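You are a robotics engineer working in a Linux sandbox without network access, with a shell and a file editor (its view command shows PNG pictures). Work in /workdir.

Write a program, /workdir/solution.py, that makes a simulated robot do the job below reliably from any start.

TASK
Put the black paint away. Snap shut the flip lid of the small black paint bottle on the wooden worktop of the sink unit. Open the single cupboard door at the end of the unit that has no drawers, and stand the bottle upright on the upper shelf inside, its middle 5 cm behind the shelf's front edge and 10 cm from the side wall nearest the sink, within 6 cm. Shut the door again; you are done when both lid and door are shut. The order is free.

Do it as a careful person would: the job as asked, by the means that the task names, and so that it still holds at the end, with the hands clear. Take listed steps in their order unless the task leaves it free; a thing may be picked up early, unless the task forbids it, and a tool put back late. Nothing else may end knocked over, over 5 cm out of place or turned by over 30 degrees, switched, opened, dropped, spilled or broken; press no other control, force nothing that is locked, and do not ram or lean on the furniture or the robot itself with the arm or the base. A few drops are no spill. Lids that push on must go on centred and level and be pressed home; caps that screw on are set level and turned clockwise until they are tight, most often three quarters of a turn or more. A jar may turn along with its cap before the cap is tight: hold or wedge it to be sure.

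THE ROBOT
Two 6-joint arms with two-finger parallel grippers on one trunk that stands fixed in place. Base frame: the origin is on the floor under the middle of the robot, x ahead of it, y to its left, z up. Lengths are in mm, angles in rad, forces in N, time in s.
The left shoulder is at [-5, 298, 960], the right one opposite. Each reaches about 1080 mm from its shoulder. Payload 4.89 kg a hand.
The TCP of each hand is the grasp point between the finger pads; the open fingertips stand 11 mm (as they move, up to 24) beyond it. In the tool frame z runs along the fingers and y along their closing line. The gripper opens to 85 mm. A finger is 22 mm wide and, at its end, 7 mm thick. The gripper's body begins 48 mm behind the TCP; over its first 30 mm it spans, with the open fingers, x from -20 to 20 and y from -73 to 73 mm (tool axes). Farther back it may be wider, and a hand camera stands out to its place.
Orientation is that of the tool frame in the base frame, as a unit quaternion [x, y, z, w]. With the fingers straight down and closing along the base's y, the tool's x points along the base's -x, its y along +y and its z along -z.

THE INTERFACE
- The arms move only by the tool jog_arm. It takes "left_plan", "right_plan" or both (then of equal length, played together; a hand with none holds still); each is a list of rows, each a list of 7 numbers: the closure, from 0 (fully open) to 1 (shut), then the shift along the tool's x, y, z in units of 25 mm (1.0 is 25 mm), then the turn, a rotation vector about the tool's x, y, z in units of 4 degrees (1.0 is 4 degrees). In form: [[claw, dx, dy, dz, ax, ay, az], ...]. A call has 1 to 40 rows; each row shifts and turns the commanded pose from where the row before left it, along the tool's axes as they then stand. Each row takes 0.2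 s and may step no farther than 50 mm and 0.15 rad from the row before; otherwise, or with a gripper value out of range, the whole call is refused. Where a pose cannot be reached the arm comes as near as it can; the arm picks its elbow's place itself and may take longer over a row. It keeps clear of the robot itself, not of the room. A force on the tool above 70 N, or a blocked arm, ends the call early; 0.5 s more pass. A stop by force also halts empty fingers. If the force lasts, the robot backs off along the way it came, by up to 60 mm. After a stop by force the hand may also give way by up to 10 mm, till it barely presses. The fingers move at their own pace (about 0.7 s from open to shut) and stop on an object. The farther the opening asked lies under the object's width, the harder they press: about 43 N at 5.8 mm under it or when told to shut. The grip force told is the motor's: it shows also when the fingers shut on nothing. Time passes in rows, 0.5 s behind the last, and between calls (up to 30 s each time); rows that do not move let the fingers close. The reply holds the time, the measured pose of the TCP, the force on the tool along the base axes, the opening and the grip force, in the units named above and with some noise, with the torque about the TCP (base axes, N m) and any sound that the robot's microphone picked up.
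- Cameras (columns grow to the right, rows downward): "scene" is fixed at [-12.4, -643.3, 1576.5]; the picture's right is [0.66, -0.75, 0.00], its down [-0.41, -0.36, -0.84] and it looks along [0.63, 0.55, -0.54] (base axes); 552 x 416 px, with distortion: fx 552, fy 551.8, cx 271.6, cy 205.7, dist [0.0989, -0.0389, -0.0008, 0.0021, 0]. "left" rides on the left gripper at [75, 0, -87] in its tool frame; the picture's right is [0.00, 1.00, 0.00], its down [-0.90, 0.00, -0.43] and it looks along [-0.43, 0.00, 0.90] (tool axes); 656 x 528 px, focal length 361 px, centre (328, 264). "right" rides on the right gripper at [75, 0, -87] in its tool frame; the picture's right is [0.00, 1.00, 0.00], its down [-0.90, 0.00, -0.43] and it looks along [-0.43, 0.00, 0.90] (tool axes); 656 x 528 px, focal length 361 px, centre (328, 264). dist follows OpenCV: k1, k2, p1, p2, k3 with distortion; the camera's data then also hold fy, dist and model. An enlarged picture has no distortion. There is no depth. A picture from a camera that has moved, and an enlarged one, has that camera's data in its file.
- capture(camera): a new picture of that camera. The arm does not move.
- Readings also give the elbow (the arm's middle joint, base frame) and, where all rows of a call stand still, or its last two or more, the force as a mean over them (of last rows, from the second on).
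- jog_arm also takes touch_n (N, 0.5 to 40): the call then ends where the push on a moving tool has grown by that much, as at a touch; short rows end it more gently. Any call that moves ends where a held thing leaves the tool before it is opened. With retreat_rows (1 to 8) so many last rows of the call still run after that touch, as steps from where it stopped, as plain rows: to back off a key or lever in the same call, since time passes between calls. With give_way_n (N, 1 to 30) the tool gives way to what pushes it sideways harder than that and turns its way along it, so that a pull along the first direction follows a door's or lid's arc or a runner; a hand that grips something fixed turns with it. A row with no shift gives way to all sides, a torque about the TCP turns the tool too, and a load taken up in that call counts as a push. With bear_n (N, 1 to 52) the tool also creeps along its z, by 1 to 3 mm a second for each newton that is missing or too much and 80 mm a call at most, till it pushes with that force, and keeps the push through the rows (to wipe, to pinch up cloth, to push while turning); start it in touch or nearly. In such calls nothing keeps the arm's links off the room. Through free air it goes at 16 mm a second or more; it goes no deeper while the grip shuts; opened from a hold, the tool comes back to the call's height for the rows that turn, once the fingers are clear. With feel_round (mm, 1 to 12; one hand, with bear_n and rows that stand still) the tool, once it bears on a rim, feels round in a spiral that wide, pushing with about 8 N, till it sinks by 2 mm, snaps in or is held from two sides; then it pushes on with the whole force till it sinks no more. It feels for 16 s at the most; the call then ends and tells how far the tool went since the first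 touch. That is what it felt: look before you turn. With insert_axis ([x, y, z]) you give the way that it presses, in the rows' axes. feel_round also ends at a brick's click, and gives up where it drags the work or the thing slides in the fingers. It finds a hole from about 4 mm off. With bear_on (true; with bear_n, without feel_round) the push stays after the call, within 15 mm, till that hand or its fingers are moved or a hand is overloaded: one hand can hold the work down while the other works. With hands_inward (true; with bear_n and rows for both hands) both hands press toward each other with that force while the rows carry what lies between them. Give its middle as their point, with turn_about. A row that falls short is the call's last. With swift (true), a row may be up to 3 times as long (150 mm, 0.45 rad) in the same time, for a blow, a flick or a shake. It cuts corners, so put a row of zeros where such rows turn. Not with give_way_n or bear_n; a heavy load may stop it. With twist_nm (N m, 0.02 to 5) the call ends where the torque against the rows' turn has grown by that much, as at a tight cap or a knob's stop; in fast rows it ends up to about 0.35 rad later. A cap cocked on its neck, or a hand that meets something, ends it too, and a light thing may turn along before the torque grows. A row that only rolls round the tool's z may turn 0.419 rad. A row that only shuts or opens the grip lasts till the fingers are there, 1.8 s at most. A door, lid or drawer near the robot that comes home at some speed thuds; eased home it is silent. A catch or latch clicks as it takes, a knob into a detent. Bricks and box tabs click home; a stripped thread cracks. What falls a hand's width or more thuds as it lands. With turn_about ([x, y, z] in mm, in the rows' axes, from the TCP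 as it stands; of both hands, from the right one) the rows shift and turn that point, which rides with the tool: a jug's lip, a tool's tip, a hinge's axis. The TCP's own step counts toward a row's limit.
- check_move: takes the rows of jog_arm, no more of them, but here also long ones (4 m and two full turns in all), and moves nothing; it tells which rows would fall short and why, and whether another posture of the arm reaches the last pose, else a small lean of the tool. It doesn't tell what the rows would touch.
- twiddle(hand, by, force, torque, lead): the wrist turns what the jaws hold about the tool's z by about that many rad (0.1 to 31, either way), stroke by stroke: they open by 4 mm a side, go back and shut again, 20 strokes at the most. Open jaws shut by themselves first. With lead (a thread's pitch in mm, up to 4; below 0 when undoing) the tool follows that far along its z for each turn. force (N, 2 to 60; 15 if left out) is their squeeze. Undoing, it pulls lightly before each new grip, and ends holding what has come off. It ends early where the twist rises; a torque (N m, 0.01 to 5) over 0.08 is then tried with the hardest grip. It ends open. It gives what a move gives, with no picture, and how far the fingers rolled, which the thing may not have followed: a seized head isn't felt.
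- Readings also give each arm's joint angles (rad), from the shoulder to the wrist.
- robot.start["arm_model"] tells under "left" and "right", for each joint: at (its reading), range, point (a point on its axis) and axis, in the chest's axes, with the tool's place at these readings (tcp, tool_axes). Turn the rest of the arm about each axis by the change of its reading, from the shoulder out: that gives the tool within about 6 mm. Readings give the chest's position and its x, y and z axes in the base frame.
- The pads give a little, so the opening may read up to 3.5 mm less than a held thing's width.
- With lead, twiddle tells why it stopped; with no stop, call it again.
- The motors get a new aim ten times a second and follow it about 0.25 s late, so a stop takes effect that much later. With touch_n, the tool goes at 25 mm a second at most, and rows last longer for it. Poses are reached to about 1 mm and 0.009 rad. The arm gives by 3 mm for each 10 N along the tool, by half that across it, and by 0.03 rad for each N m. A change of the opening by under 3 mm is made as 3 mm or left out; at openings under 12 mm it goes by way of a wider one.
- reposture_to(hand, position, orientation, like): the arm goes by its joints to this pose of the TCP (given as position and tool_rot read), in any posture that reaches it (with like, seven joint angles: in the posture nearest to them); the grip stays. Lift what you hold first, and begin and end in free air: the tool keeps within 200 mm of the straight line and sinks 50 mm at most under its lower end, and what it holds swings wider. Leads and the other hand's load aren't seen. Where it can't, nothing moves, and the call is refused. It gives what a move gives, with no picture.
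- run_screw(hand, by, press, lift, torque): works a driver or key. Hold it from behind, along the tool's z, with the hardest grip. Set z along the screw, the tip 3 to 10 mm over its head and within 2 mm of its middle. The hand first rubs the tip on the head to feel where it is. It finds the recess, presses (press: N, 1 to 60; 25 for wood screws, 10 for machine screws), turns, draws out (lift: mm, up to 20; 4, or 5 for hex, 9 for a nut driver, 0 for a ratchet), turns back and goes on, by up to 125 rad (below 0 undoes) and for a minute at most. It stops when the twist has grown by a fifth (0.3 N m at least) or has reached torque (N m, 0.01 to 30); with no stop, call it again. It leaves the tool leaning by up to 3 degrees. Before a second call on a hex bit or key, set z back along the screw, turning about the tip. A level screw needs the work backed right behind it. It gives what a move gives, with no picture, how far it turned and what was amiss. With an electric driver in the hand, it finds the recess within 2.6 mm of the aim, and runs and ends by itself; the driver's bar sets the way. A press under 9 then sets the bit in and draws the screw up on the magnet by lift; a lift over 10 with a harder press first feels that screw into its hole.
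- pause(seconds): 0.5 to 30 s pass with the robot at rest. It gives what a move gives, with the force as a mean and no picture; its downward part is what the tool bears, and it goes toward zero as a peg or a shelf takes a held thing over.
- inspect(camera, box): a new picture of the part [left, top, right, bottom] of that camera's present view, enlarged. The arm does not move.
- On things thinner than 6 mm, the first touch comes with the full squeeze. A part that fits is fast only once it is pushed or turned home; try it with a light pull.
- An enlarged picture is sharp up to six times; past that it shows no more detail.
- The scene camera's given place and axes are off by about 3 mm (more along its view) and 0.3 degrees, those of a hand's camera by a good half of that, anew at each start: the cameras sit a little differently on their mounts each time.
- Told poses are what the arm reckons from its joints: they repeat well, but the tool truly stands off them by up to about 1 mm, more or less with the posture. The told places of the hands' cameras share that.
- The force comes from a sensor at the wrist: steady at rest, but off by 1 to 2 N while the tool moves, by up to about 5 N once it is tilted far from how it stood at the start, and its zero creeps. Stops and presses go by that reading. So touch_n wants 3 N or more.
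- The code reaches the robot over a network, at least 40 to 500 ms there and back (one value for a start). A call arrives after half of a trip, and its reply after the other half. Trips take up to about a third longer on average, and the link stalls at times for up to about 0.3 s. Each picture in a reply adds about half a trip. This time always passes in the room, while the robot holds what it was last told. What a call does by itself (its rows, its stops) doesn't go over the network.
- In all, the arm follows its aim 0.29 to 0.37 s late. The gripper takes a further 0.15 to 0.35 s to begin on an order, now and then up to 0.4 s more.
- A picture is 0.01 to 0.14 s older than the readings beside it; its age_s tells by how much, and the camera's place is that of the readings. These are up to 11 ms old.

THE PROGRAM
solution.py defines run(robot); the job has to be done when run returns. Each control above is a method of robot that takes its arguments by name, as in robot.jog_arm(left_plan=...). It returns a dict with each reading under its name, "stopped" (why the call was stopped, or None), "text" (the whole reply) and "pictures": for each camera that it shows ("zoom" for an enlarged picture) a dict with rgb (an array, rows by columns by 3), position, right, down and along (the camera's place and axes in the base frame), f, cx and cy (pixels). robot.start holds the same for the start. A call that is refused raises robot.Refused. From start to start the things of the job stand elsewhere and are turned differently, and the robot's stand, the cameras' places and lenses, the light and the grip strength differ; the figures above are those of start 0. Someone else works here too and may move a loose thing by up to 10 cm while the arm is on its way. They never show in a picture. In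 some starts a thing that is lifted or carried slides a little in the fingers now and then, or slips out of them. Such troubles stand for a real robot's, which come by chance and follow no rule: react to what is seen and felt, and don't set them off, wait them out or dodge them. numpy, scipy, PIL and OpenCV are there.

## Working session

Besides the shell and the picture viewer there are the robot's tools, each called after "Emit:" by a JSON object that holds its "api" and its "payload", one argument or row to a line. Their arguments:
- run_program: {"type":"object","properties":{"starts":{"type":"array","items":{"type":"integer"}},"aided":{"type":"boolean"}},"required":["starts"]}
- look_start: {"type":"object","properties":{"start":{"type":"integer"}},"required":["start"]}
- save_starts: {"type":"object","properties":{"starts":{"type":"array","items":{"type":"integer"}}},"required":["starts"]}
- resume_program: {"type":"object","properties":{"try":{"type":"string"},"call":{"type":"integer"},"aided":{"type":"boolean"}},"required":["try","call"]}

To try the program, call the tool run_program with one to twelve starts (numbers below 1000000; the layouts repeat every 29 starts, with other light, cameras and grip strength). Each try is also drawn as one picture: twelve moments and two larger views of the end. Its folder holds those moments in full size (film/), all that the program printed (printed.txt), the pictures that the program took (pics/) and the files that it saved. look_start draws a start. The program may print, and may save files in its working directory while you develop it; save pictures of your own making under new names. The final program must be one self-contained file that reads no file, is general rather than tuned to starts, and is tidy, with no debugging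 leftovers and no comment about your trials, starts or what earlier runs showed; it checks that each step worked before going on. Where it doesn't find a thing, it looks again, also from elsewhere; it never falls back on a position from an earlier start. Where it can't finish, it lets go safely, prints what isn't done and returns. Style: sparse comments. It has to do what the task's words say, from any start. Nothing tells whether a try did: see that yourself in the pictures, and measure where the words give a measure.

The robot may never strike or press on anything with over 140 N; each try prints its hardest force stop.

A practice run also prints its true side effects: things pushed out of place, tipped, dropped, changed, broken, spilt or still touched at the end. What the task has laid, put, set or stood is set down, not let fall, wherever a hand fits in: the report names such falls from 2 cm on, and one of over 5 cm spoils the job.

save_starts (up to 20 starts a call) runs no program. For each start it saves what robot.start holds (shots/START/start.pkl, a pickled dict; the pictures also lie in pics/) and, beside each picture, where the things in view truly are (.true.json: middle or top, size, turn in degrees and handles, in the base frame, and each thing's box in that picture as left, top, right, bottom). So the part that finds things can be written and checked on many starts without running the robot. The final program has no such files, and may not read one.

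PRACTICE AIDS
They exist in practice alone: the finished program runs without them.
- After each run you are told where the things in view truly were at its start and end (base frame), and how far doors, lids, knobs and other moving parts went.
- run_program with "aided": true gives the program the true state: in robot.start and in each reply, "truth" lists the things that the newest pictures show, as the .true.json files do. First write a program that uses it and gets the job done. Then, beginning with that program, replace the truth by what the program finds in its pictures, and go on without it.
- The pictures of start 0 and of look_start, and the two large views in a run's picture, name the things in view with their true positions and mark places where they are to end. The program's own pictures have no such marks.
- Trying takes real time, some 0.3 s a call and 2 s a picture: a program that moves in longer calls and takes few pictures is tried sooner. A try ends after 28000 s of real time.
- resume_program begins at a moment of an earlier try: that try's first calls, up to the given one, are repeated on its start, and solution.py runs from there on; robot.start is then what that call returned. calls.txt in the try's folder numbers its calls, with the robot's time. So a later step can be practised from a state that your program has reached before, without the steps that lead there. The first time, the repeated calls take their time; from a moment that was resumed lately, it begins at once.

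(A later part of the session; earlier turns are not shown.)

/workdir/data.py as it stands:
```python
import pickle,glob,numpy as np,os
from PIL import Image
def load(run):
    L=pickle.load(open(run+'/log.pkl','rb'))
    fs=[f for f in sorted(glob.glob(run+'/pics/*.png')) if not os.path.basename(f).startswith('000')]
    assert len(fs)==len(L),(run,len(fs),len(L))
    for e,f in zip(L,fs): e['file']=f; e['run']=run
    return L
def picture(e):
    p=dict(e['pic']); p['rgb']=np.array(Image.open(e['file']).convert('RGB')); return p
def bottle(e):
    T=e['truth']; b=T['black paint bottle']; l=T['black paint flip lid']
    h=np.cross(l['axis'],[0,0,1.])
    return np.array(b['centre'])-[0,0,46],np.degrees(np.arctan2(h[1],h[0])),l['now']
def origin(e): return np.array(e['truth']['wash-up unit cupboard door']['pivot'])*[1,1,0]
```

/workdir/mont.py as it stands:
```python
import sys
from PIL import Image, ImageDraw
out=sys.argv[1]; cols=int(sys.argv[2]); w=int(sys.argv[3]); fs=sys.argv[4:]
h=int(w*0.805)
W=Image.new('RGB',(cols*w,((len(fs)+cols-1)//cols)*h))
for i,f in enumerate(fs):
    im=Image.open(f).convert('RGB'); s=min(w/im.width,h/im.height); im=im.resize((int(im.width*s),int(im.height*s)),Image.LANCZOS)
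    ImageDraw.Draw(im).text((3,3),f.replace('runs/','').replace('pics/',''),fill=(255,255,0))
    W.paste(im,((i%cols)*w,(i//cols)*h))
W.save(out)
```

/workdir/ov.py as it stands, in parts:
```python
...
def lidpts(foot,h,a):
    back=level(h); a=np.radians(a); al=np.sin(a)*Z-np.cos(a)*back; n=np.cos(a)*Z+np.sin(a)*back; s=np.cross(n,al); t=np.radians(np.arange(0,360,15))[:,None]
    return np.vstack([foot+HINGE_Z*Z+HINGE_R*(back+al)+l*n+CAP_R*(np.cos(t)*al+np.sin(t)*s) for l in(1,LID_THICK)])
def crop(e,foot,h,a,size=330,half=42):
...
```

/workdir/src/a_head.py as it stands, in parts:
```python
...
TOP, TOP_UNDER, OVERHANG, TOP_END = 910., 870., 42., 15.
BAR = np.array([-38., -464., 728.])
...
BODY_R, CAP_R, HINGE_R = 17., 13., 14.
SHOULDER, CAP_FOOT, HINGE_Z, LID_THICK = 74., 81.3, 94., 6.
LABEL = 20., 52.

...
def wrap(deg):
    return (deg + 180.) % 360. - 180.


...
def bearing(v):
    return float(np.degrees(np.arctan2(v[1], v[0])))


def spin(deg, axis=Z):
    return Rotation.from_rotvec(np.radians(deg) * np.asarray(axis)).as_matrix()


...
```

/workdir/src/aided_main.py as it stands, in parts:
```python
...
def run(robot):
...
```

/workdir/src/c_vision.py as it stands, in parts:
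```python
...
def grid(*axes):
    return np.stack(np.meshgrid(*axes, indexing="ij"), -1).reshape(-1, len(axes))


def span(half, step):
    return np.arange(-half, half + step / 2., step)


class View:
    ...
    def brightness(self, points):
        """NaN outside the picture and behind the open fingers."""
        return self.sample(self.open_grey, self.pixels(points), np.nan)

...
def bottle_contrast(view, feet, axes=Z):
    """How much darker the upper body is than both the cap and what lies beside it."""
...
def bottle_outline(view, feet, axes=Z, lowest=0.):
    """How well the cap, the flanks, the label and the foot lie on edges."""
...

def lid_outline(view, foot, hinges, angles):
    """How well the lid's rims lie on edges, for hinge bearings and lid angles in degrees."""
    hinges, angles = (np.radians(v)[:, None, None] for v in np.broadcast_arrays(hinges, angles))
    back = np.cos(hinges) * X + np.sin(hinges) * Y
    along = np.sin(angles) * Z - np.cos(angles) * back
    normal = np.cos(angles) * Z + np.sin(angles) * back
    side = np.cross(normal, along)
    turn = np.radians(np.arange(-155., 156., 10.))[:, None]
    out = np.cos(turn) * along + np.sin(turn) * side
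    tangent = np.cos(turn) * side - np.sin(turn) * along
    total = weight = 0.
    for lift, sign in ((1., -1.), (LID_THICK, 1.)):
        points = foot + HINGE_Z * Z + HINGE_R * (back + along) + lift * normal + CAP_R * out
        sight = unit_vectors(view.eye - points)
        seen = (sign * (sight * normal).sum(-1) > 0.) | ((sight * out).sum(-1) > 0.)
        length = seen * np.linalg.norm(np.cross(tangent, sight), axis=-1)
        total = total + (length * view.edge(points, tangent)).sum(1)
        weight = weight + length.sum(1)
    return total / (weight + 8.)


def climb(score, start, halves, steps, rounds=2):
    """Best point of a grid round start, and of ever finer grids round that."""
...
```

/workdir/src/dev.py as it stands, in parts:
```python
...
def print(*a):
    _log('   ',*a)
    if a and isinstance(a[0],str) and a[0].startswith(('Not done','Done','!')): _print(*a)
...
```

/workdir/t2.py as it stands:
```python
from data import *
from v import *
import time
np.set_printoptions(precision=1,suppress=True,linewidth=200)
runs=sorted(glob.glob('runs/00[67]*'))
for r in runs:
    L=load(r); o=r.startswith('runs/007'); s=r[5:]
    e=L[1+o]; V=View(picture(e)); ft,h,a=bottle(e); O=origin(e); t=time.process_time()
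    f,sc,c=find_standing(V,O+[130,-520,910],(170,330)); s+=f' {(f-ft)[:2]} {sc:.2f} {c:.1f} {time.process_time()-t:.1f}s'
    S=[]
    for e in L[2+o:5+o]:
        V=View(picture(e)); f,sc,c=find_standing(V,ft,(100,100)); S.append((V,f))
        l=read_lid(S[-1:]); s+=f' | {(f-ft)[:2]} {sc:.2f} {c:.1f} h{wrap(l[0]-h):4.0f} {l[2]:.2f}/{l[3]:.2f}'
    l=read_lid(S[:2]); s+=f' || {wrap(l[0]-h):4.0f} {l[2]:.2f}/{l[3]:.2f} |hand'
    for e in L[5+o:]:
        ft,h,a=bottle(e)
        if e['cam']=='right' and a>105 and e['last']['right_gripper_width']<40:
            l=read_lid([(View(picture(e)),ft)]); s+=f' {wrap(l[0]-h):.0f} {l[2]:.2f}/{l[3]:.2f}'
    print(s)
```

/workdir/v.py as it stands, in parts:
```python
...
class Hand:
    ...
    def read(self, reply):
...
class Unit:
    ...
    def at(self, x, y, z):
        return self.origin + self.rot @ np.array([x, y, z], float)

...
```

View /workdir/pics/a.png

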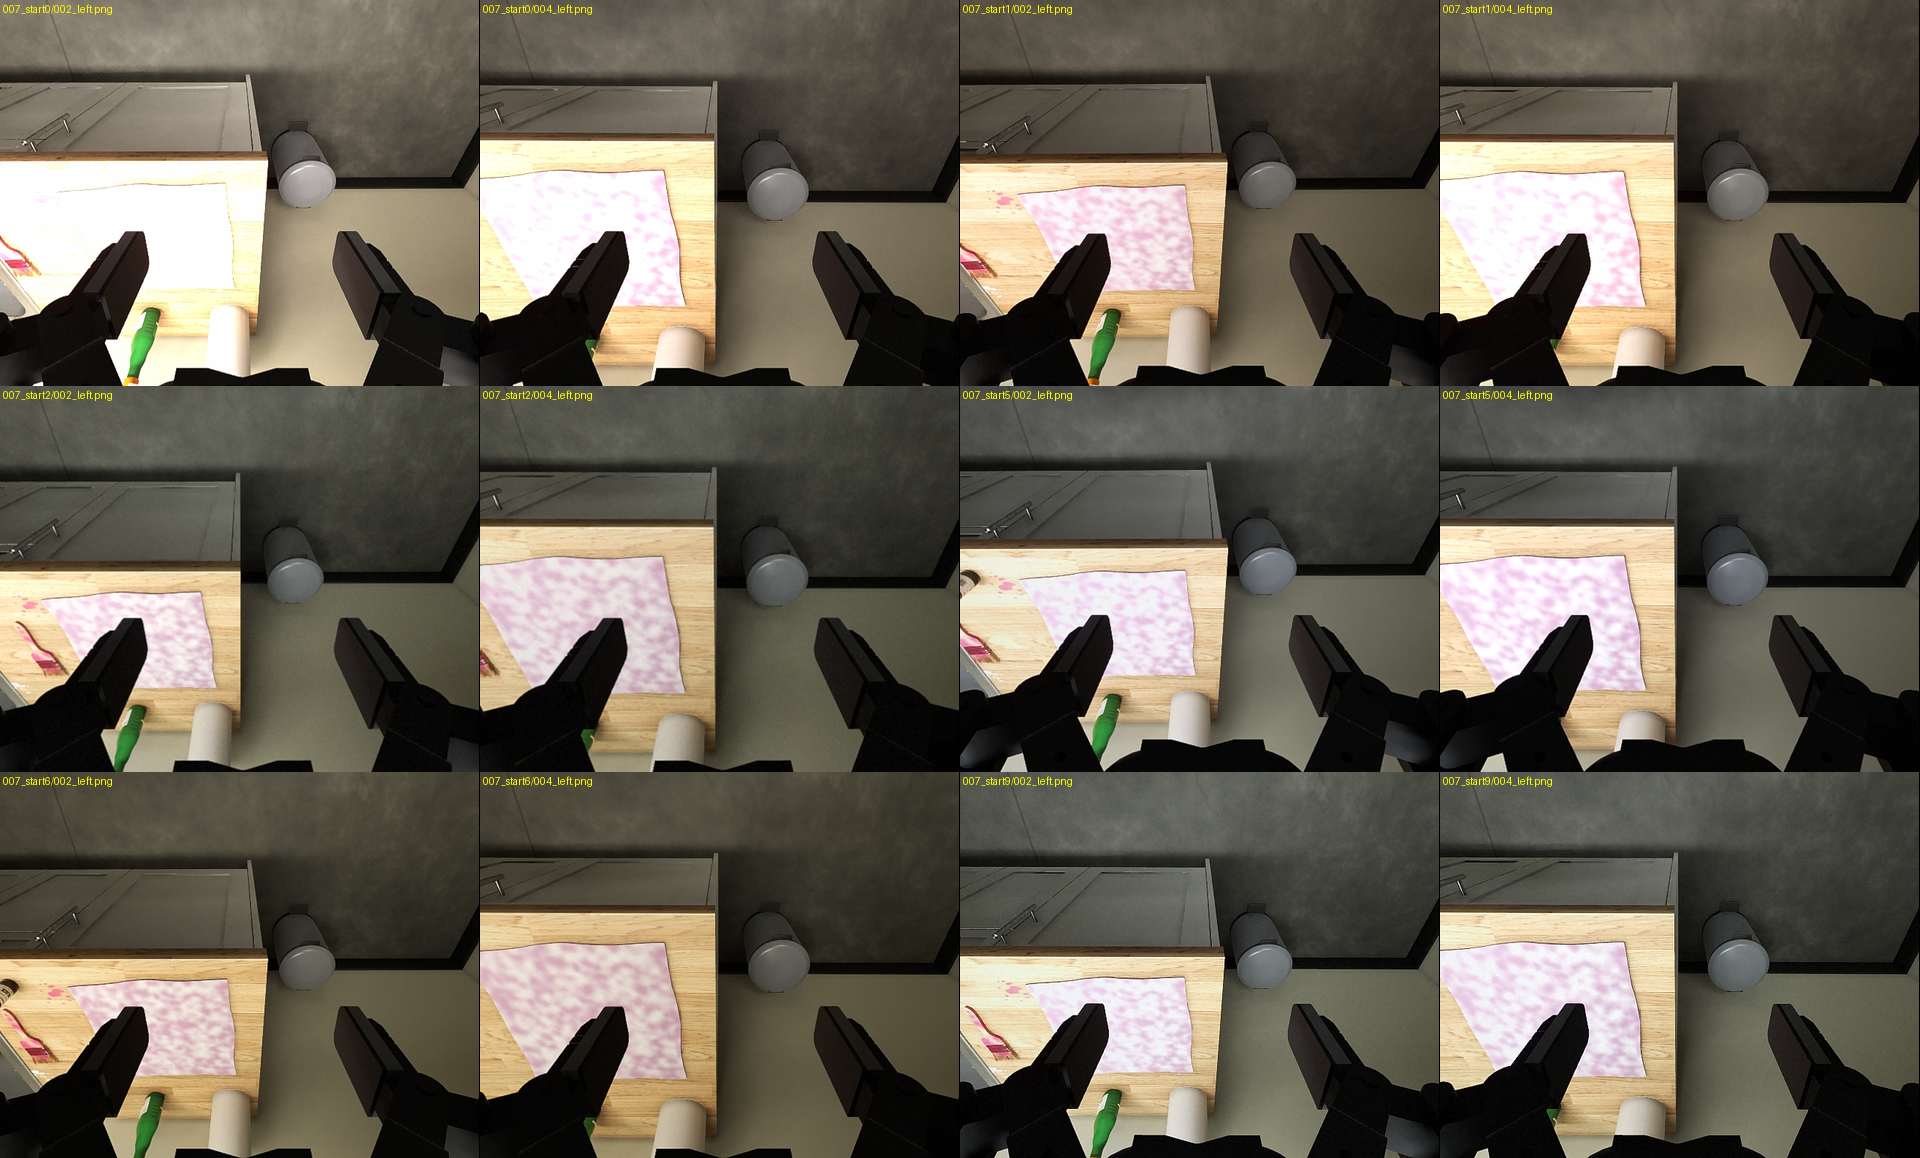

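View /workdir/pics/b.png

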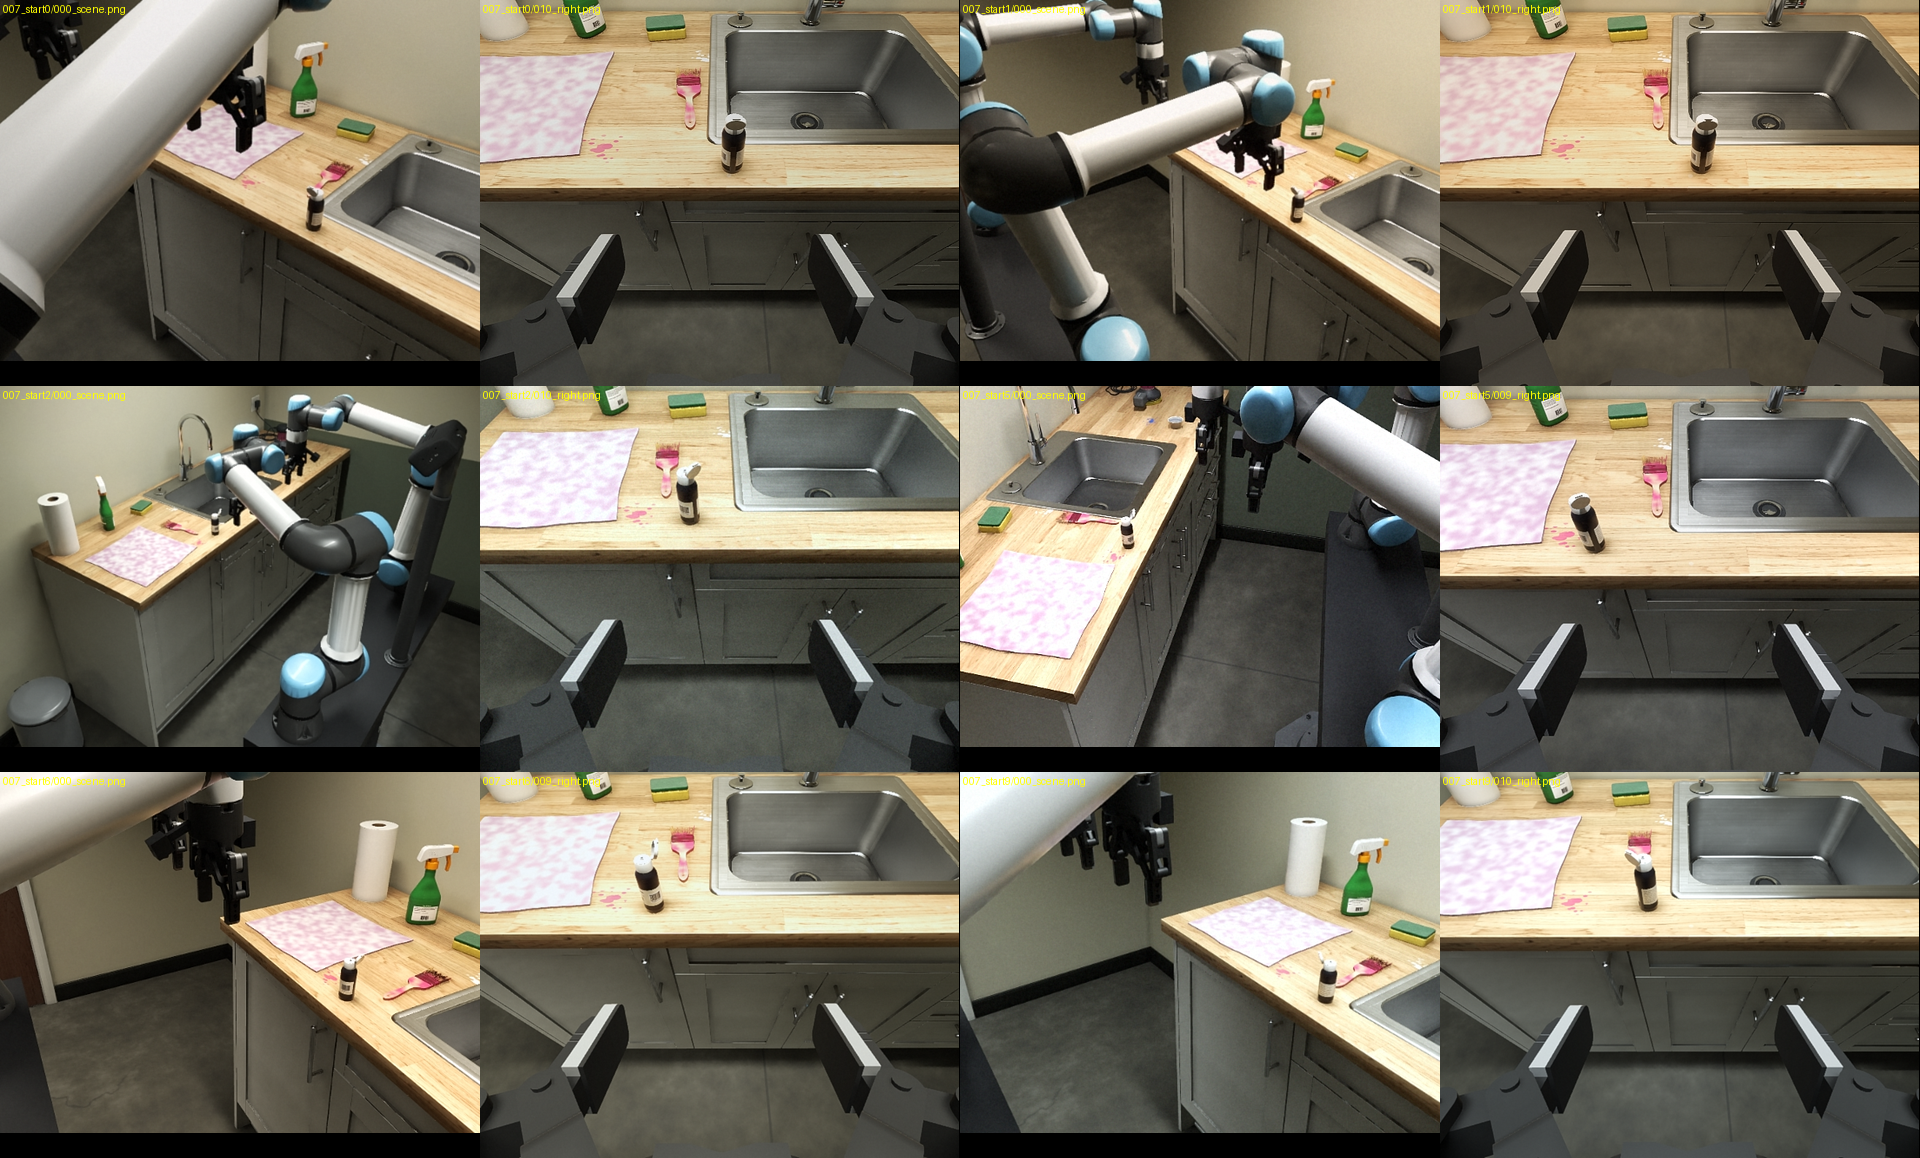

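```bash
cd /workdir && python - <<'E'
import re
s=open('src/a_head.py').read()
s=s.replace("SHOULDER, CAP_FOOT, HINGE_Z, LID_THICK = 74., 81.3, 94., 6.\nLABEL = 20., 52.","SHOULDER, CAP_FOOT, HINGE_Z = 74., 81.3, 94.\nLID_R, LID_FACES, LID_OPEN = 12.3, (-0.7, 4.6), 110.\nLABEL = 20., 52.")
open('src/a_head.py','w').write(s)
s=open('src/c_vision.py').read()
s=s.replace("for lift, sign in ((1., -1.), (LID_THICK, 1.)):","for lift, sign in zip(LID_FACES, (-1., 1.)):").replace("lift * normal + CAP_R * out","lift * normal + LID_R * out")
s=s.replace('''def lid_outline(view, foot, hinges, angles):
    """How well the lid's rims lie on edges, for hinge bearings and lid angles in degrees."""
''','''def lid_outline(view, foot, hinges, angles):
    """How well the lid's rims lie on edges, for hinge bearings and lid angles in degrees."""
''')
open('src/c_vision.py','w').write(s)
s=open('ov.py').read().replace("CAP_R*(np.cos(t)*al","LID_R*(np.cos(t)*al").replace("for l in(1,LID_THICK)","for l in LID_FACES")
open('ov.py','w').write(s)
E
cat > src/d_find.py <<'E'


def corner_contrast(view, corners, gap):
    """For rows of (x, y, yaw): how much brighter the worktop is than what lies beyond both edges."""
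    yaw = np.radians(corners[:, 2])[:, None, None]
    inward, leftward = np.cos(yaw) * X + np.sin(yaw) * Y, np.cos(yaw) * Y - np.sin(yaw) * X
    corner = np.column_stack([corners[:, :2], np.full(len(corners), TOP)])[:, None]
    far = np.geomspace(12., 330., 24)[:, None]
    steps = []
    for along, inside in ((-leftward, inward), (inward, -leftward)):
        step = np.subtract(*(view.brightness(corner + far * along + side * inside) for side in (gap, -gap)))
        steps.append(np.nansum(step, 1) / np.maximum(np.isfinite(step).sum(1), 14))
    return np.minimum(*steps) + 0.25 * np.add(*steps)


def find_unit(view):
    """The unit, from the front left corner of its worktop; None if that is not in view."""
    corners = view.eye * [1., 1., 0.] + [250., 0., 0.] + grid(span(270., 9.), span(324., 9.), span(12., 3.))
    corner = corners[np.argmax(corner_contrast(view, corners, 8.))]
    for gap, halves, steps in ((4., (8., 8., 2.), (2., 2., 0.5)), (1.5, (3., 3., 0.8), (0.5, 0.5, 0.2))):
        corner, contrast = climb(lambda trials: corner_contrast(view, trials, gap), corner, halves, steps, 1)
    print(round(contrast,2),end=' ')
    return Unit(corner * [1., 1., 0.] + spin(corner[2]) @ [OVERHANG, -TOP_END, 0.], corner[2])


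def find_standing(view, centre, halves):
    """Foot of the bottle standing within halves (x, y) of centre, at its height; else None."""
    feet = centre + grid(span(halves[0], 4.), span(halves[1], 4.), [0.])
    contrast = bottle_contrast(view, feet)
    best, best_score = None, 0.
    for _ in range(3):
        guess = feet[np.argmax(contrast)]
        if contrast.max() < MIN_CONTRAST:
            break
        away = spin(bearing(guess - view.eye)).T

        def fit(shifts):
            return bottle_outline(view, guess + shifts @ away) + 0.1 * bottle_contrast(view, guess + shifts @ away)

        shift, score = climb(fit, np.zeros(3), (24., 7., 0.), (1.5, 1., 1.), 3)
        if score > best_score:
            best, best_score = guess + shift @ away, score
        contrast[np.linalg.norm(feet - guess, axis=1) < 25.] = 0.
    return best, best_score, float(bottle_contrast(view, best[None])[0]) if best is not None else 0


def settle(view, foot):
    """The foot as this camera sees it, which takes up the error of its mount."""
    return climb(lambda f: bottle_outline(view, f, lowest=45.), foot, (4., 4., 4.), (1., 1., 1.), 3)[0]


def read_lid(sights, angles=(110.,)):
    """Hinge bearing, lid angle and fit from (view, foot) pairs."""
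    trials = grid(np.arange(0., 360., 3.), angles)
    scores = np.mean([lid_outline(view, settle(view, foot), *trials.T) for view, foot in sights], 0)
    top=np.argmax(scores)
    return (*trials[top], scores.max(), scores[np.abs(wrap(trials[:,0]-trials[top,0]))>25].max())


MIN_CONTRAST = 0.3
E
cat > mkv.sh <<'E'
cat src/a_head.py src/b_hand.py src/c_vision.py src/d_find.py > v.py
E
sh mkv.sh; cat > t4.py <<'E'
from data import *
from v import *
import time
np.set_printoptions(precision=1,suppress=True,linewidth=200)
for r in sorted(glob.glob('runs/00[67]*')):
    L=load(r); o=r.startswith('runs/007'); print(r[5:],end=' ')
    for e in L[:1+o]:
        t=time.process_time(); U=find_unit(View(picture(e))); print((U.origin-origin(L[-1]))[:2],round(U.yaw,2),(U.at(*BAR)-origin(L[-1])-BAR)[:2],f'{time.process_time()-t:.1f}s',end=' | ')
    print()
E
python t4.py; python t2.py
```

```text
006_start10 0.39 [1.  9.2] -0.0 [1.  9.2] 0.4s | 
006_start11 0.33 [-0.8 10.5] 0.3 [ 1.6 10.3] 0.3s | 
006_start15 0.4 [-2.2  7.9] -0.0 [-2.2  7.9] 0.3s | 
006_start16 0.47 [4.  8.8] 0.2 [5.6 8.7] 0.3s | 
006_start3 0.36 [-0.4  5.8] 0.2 [1.2 5.7] 0.3s | 
006_start4 0.47 [0.1 7.5] -0.2 [-1.5  7.6] 0.3s | 
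006_start7 0.45 [-1.1  8.6] -0.3 [-3.5  8.8] 0.3s | 
006_start8 0.5 [-4.   6.9] -0.0 [-4.   6.9] 0.3s | 
007_start0 0.48 [-1.8  8.2] -0.2 [-3.4  8.3] 0.3s | 0.61 [-1.3  8.2] -0.0 [-1.3  8.2] 0.3s | 
007_start1 0.57 [2.5 7.7] 0.1 [3.3 7.6] 0.3s | 0.62 [2.9 7.2] 0.2 [4.5 7.1] 0.3s | 
007_start11 0.43 [-0.1 11. ] 0.4 [ 3.1 10.7] 0.3s | 0.56 [2.2 9.7] 0.2 [3.8 9.6] 0.3s | 
007_start12 0.5 [ 0.  10.1] 0.1 [ 0.8 10. ] 0.3s | 0.54 [0.4 9.8] 0.1 [1.2 9.7] 0.3s | 
007_start13 0.48 [6.5 6.4] -0.0 [6.5 6.4] 0.3s | 0.55 [7.  5.9] -0.0 [7.  5.9] 0.3s | 
007_start14 0.52 [0.9 6.4] -0.2 [-0.7  6.5] 0.3s | 0.54 [1.1 6.2] -0.2 [-0.5  6.3] 0.3s | 
007_start17 0.47 [0.8 6.7] 0.2 [2.4 6.6] 0.3s | 0.55 [2.4 6.2] 0.4 [5.6 5.9] 0.3s | 
007_start18 0.52 [-0.3  6.5] 0.2 [1.3 6.4] 0.3s | 0.6 [1.4 6.9] -0.0 [1.4 6.9] 0.3s | 
007_start2 0.51 [-0.5  8.8] 0.2 [1.1 8.7] 0.3s | 0.51 [-0.4  7.3] -0.0 [-0.4  7.3] 0.3s | 
007_start5 0.57 [-0.9  6.5] 0.2 [0.7 6.4] 0.3s | 0.63 [0.2 6.9] 0.2 [1.8 6.8] 0.3s | 
007_start6 0.5 [ 1.7 10.1] -0.0 [ 1.7 10.1] 0.3s | 0.52 [1.4 8.7] 0.2 [3.  8.6] 0.3s | 
007_start9 0.52 [0.1 5.6] -0.2 [-1.5  5.7] 0.3s | 0.62 [1.  5.7] -0.0 [1.  5.7] 0.3s | 
006_start10 [0.2 0.3] 0.65 1.3 0.1s | [ 1.8 -0.4] 0.57 1.0 h  -2 0.35/0.18 | [1.  1.1] 0.52 1.1 h   1 0.28/0.20 | [1.1 1.2] 0.60 1.2 h  -2 0.38/0.13 ||   -2 0.29/0.16 |hand -0 0.40/0.24 -0 0.21/0.13 -1 0.38/0.14
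006_start11 [-1.8  3.1] 0.57 1.3 0.1s | [-0.5  2. ] 0.36 0.6 h   1 0.31/0.13 | [-2.3  1.6] 0.57 0.9 h   1 0.33/0.22 | [-1.9  1.8] 0.68 1.4 h   1 0.33/0.16 ||    1 0.32/0.13 |hand 2 0.40/0.14 -1 0.50/0.16
006_start15 [3.9 1.4] 0.69 1.4 0.1s | [ 1.7 -1.5] 0.57 0.8 h   0 0.46/0.14 | [0.7 0.2] 0.64 0.9 h   0 0.44/0.17 | [ 1.5 -1.8] 0.66 1.3 h   0 0.57/0.14 ||    0 0.45/0.14 |hand 2 0.40/0.13 2 0.37/0.15 1 0.48/0.13 -0 0.38/0.14
006_start16 [0.7 1.2] 0.59 1.3 0.0s | [0.7 1.9] 0.56 1.0 h   3 0.35/0.17 | [-1.3  1. ] 0.59 1.0 h   0 0.50/0.22 | [0.4 2. ] 0.67 1.3 h   0 0.53/0.18 ||    0 0.42/0.17 |hand 2 0.30/0.11 -1 0.34/0.11
006_start3 [0.8 1.4] 0.55 1.0 0.1s | [0.2 0.4] 0.44 0.7 h   0 0.28/0.11 | [-0.7 -0.9] 0.55 1.0 h  -3 0.38/0.23 | [-1.3 -0.8] 0.62 1.2 h   3 0.40/0.16 ||    0 0.31/0.13 |hand -0 0.30/0.09 -0 0.48/0.20
006_start4 [2.2 2.7] 0.68 1.5 0.1s | [1.4 1.4] 0.58 1.0 h   1 0.39/0.16 | [1.5 1. ] 0.66 1.1 h   1 0.39/0.20 | [1.3 1.1] 0.73 1.4 h   1 0.42/0.13 ||    1 0.39/0.16 |hand 2 0.47/0.14 1 0.21/0.08 1 0.39/0.14 0 0.47/0.15
006_start7 [2.4 0.2] 0.68 1.5 0.1s | [ 1.8 -0.1] 0.58 1.0 h   1 0.47/0.14 | [1.2 1.1] 0.63 1.1 h   1 0.45/0.20 | [ 2.3 -0.6] 0.71 1.3 h   1 0.54/0.18 ||    1 0.46/0.16 |hand -1 0.40/0.14 -0 0.48/0.15 -0 0.48/0.16
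006_start8 [-0.6 -0.6] 0.69 1.3 0.0s | [-0.  -0.8] 0.58 0.8 h   4 0.35/0.12 | [ 0.2 -0.1] 0.60 0.8 h   1 0.36/0.17 | [ 0.3 -0.1] 0.64 1.3 h   1 0.39/0.10 ||    1 0.35/0.14 |hand -1 0.43/0.15 -1 0.42/0.13 -0 0.45/0.13 -2 0.47/0.16
007_start0 [-1.6  2.1] 0.52 0.8 0.1s | [-0.9  1.8] 0.48 0.8 h   0 0.34/0.11 | [-2.8  0.4] 0.53 1.0 h   0 0.34/0.14 | [-2.6  0.4] 0.62 1.1 h   3 0.41/0.15 ||    0 0.34/0.09 |hand 1 0.26/0.10 -2 0.45/0.22
007_start1 [ 3.5 -0.7] 0.51 0.8 0.1s | [ 1.5 -0.2] 0.50 0.8 h   0 0.34/0.11 | [2.  1.2] 0.52 1.0 h   0 0.37/0.15 | [2.6 1.6] 0.61 1.1 h   0 0.47/0.14 ||    0 0.35/0.10 |hand -2 0.29/0.17 1 0.44/0.18
007_start11 [-1.8  3.1] 0.57 1.2 0.1s | [-0.   2.1] 0.37 0.6 h   1 0.31/0.13 | [-2.2  1.4] 0.56 0.9 h  -2 0.35/0.22 | [-1.9  1.8] 0.69 1.4 h   1 0.33/0.16 ||   -2 0.33/0.13 |hand -1 0.47/0.13 -1 0.46/0.19
007_start12 [-0.5  0.4] 0.58 0.9 0.1s | [-1.2  0.4] 0.48 0.7 h   2 0.33/0.12 | [-0.2  0.7] 0.54 0.9 h   2 0.37/0.15 | [-0.3  0.3] 0.62 1.1 h   2 0.36/0.14 ||    2 0.35/0.09 |hand -1 0.28/0.12 -1 0.42/0.16
007_start13 [0.7 2.8] 0.47 1.0 0.1s | [0.  2.4] 0.48 0.9 h   0 0.32/0.14 | [-1.  1.] 0.46 1.0 h   0 0.32/0.13 | [-2.1 -0.1] 0.57 1.1 h   0 0.38/0.11 ||    0 0.32/0.10 |hand 1 0.25/0.09 2 0.35/0.15
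007_start14 [0.2 3.1] 0.52 0.9 0.1s | [7.4 0.9] 0.39 1.5 h   2 0.30/0.11 | [-0.8  2.7] 0.51 0.8 h  -1 0.38/0.15 | [-0.7  2.6] 0.60 1.2 h   2 0.33/0.16 ||   -1 0.33/0.09 |hand -0 0.36/0.13 0 0.49/0.13
007_start17 [-1.3  2.1] 0.60 1.2 0.1s | [0.5 2.6] 0.58 1.0 h  -2 0.34/0.18 | [-1.  1.] 0.46 0.8 h   1 0.32/0.19 | [-1.2  1.6] 0.55 0.9 h  -2 0.26/0.05 ||   -2 0.32/0.14 |hand 0 0.29/0.10 0 0.43/0.13 -0 0.48/0.13
007_start18 [ 1.  -1.2] 0.68 1.4 0.1s | [ 0.3 -2.1] 0.56 1.0 h  -1 0.42/0.14 | [ 1.4 -0.2] 0.64 1.1 h  -1 0.43/0.19 | [-0.2 -2.3] 0.68 1.3 h  -1 0.62/0.14 ||   -1 0.43/0.16 |hand 1 0.53/0.14 -0 0.42/0.15 -1 0.45/0.13
007_start2 [-1.8  0.8] 0.57 1.1 0.1s | [0.  0.8] 0.54 0.8 h   3 0.29/0.19 | [-0.4 -0.6] 0.39 0.7 h  -0 0.33/0.14 | [-0.9 -1.2] 0.52 0.9 h  -0 0.25/0.06 ||   -0 0.30/0.11 |hand 1 0.23/0.07 -1 0.39/0.18
007_start5 [-2.  -0.4] 0.55 1.0 0.1s | [-1.7  0.2] 0.48 0.9 h  -1 0.36/0.12 | [-0.8 -2.7] 0.49 1.0 h  -1 0.32/0.14 | [-1.7 -3.6] 0.55 1.1 h   2 0.33/0.12 ||   -1 0.34/0.11 |hand -0 0.36/0.10 -0 0.45/0.18
007_start6 [2.1 0. ] 0.67 1.4 0.1s | [ 1.8 -0.9] 0.58 0.8 h  -1 0.47/0.14 | [ 1.8 -0.9] 0.55 0.8 h  -1 0.29/0.20 | [ 1.9 -0.6] 0.66 1.2 h  -1 0.31/0.17 ||   -1 0.38/0.16 |hand -1 0.43/0.15 -1 0.28/0.14 -1 0.43/0.15
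007_start9 [ 1.3 -1.2] 0.63 1.3 0.1s | [ 0.2 -1.4] 0.48 0.7 h  -1 0.31/0.13 | [ 1.9 -1.1] 0.61 0.9 h  -1 0.38/0.18 | [ 2.1 -1.2] 0.69 1.4 h  -1 0.45/0.17 ||   -1 0.34/0.12 |hand -0 0.42/0.14
```

```bash
cd /workdir && python - <<'E'
from data import *
import subprocess
fs=[]
for s in (0,13):
    L=load(f'runs/007_start{s}')
    fs+=[e['file'] for e in L[-17:-15]+L[-14:-8]+L[-8:-7]+L[-4:-1]] if s==0 else [e['file'] for e in L[-17:-13]+L[-4:]]
subprocess.run(['python','mont.py','pics/a.png','5','390']+fs)
E
sed -n 1,200p runs/007_start0/log.txt | cut -c1-170 | sed -n 28,125p
```

```text
#26 l 52.6 [724.0, -228.4, 1042.1] F [-0.3, 1.4, 0.6] w 0.0 34.2 
#27 pic9 right  [719.0, -223.0, 956.0] 41.0 0
#28 l 58.6 [724.5, -229.0, 1031.4] F [0.3, 1.5, 4.6] w 0.0 34.2 heard: click stopped in row 21 (left hand): the force on the tool changed by as much as  
    PRESS [  0.5  -0.6 -10.7] [0.3 1.5 4.6] -0.0 1006.4532360978586
#29 pic10 right  [719.0, -223.0, 956.0] 41.0 0
#30 l 60.6 [724.8, -229.1, 1068.0] F [0.0, 0.8, 0.3] w 0.0 34.4 
#31 l 63.4 [614.0, -99.1, 1108.9] F [0.0, 1.2, -0.3] w 0.0 34.6 
#32 pic11 right  [719.0, -223.0, 956.0] 41.0 0
#33 grip r 66.2 [719.8, -222.5, 960.9] F [-0.9, -0.9, -2.1] w 85.1 0.0 
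#34 r 68.1 [665.4, -277.0, 982.1] F [-0.7, -0.8, -2.1] w 85.1 0.0 
#35 pic12 right  [719.0, -223.0, 956.0] 41.0 0
#36 r 71.2 [487.4, -342.4, 1078.9] F [-0.3, -1.2, -1.1] w 85.1 0.0 
#37 l 78.4 [569.7, -54.7, 788.4] F [1.0, 2.5, 0.6] w 49.6 0.0 
#38 pic13 left  [719.0, -223.0, 956.0] 41.0 0
#39 l 80.7 [661.2, -55.4, 750.6] F [-0.5, 3.6, 0.3] w 49.6 0.0 
#40 l 83.0 [680.6, -55.6, 728.0] F [0.2, 2.2, 0.5] w 49.6 0.1 
#41 grip l 85.7 [680.5, -55.8, 728.2] F [0.0, 2.2, 0.8] w 11.6 42.3 
#42 l 91.6 [413.8, 54.7, 728.8] F [-1.5, 1.8, 2.2] w 11.6 42.9 
#43 grip l 93.5 [414.5, 55.4, 727.9] F [-0.3, 2.8, -0.4] w 50.0 0.1 
#44 l 95.1 [379.1, 81.8, 781.3] F [0.0, 3.4, -0.7] w 50.0 0.1 
#45 l 99.9 [548.8, 160.1, 948.8] F [0.3, 0.0, 0.6] w 85.1 0.0 
#46 pic14 left  [719.0, -223.0, 956.0] 41.0 0
#47 l 102.1 [549.2, 159.8, 889.0] F [-0.2, 0.8, 1.0] w 85.1 0.1 
#48 l 104.4 [548.8, 160.5, 858.7] F [0.0, 0.1, 0.5] w 85.1 0.1 
#49 grip l 106.7 [548.7, 160.6, 858.8] F [-1.2, 0.6, 1.8] w 18.1 25.9 
#50 l 110.7 [429.6, 324.2, 858.9] F [-1.0, -0.6, 0.5] w 18.1 26.1 
    door 75.5
#51 r 114.5 [608.6, 8.7, 720.8] F [-1.0, -0.4, -1.8] w 85.1 0.1 
#52 pic15 right  [719.0, -223.0, 956.0] 41.0 0
#53 r 117.1 [607.7, 7.0, 569.5] F [-0.3, -1.1, -1.9] w 85.1 0.1 
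#54 pic16 right  [719.0, -223.0, 956.0] 41.0 0
    {'black paint flip lid': ([719.0, -223.0, 1008.0], None), 'wash-up unit cupboard door': ([478.0, 337.0, 510.0], None), 'black paint bottle': ([719.0, -223.0, 956.0], 
#55 r 122.0 [646.5, -235.8, 966.4] F [-0.8, -1.5, -3.0] w 85.1 0.2 
#56 pic17 right  [719.0, -223.0, 956.0] 41.0 0
#57 r 124.6 [719.4, -222.5, 952.0] F [-0.9, -1.0, -2.7] w 85.1 0.1 
#58 grip r 127.6 [719.0, -222.7, 952.2] F [-0.7, -1.1, -2.6] w 31.5 43.1 
#59 pic18 right  [719.0, -223.0, 956.0] 42.0 0
#60 r 129.9 [718.6, -222.8, 976.7] F [-0.3, -1.7, -3.7] w 31.5 42.7 
#61 pic19 right  [719.0, -223.0, 981.0] 42.0 0
#62 r 132.7 [592.8, -223.3, 976.2] F [-0.4, -1.2, -3.3] w 31.2 43.3 
#63 pic20 right  [591.0, -224.0, 978.0] 46.0 1
#64 r 137.2 [601.9, -13.3, 587.4] F [-0.7, -1.2, -3.1] w 31.2 43.4 
#65 r 138.6 [600.0, -15.6, 587.2] F [-0.3, -1.7, -3.0] w 31.2 42.4 
#66 pic21 right  [595.0, -16.0, 584.0] 48.0 3
#67 r 142.2 [809.1, 29.7, 585.2] F [-1.2, -1.5, -3.6] w 31.2 42.7 
#68 r 143.5 [810.5, 31.1, 587.2] F [-0.9, -2.0, -3.1] w 31.2 42.5 
#69 pic22 right  [806.0, 30.0, 584.0] 48.0 3
#70 r 146.8 [810.7, 29.9, 569.7] F [-0.9, -1.0, -2.3] w 31.2 42.9 stopped in row 8 (right hand): the force on the tool changed by as much as  
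#71 grip r 148.7 [810.6, 30.0, 569.7] F [-0.9, -1.1, -2.0] w 58.3 0.0 
#72 r 151.1 [702.2, 7.1, 570.5] F [0.0, -1.2, -2.6] w 58.3 0.1 
#73 pic23 right  [808.0, 30.0, 565.0] 48.0 0
#74 r 156.5 [489.1, -342.6, 1079.8] F [-0.6, -0.8, -1.5] w 58.3 0.0 
#75 l 160.6 [549.8, 159.9, 858.6] F [-1.1, 0.3, 1.3] w 18.1 25.7 
#76 grip l 163.2 [549.9, 160.0, 858.6] F [0.0, 0.8, -0.1] w 85.1 0.0 
#77 l 164.8 [548.7, 160.3, 948.8] F [0.1, 0.5, 0.3] w 85.1 0.1 
#78 l 169.8 [378.2, 81.5, 781.7] F [-0.6, 3.0, -0.4] w 60.4 0.0 
#79 pic24 left  [808.0, 30.0, 565.0] 48.0 0
#80 l 174.3 [414.7, 55.0, 727.7] F [-0.7, 2.6, 0.3] w 60.4 0.0 
#81 grip l 176.3 [414.2, 54.5, 727.6] F [-2.2, 0.3, 1.7] w 11.6 42.8 
#82 l 182.2 [678.7, -56.0, 727.0] F [-2.0, -5.3, -0.4] w 11.6 42.8 heard: click 
#83 grip l 184.6 [678.7, -56.1, 727.0] F [0.2, 2.7, -0.6] w 50.4 0.0 
#84 l 186.6 [571.1, -54.5, 788.2] F [0.2, 3.2, -0.2] w 50.4 0.1 
#85 l 187.9 [570.2, -56.1, 788.3] F [0.5, 2.6, -0.6] w 50.4 0.0 
#86 pic25 left  [808.0, 30.0, 565.0] 48.0 0
#87 l 193.2 [538.8, 378.9, 1252.0] F [0.2, 0.8, -0.1] w 50.4 0.0 
#88 l 194.6 [540.5, 380.1, 1249.6] F [0.0, 0.3, 0.1] w 50.4 0.1 
```

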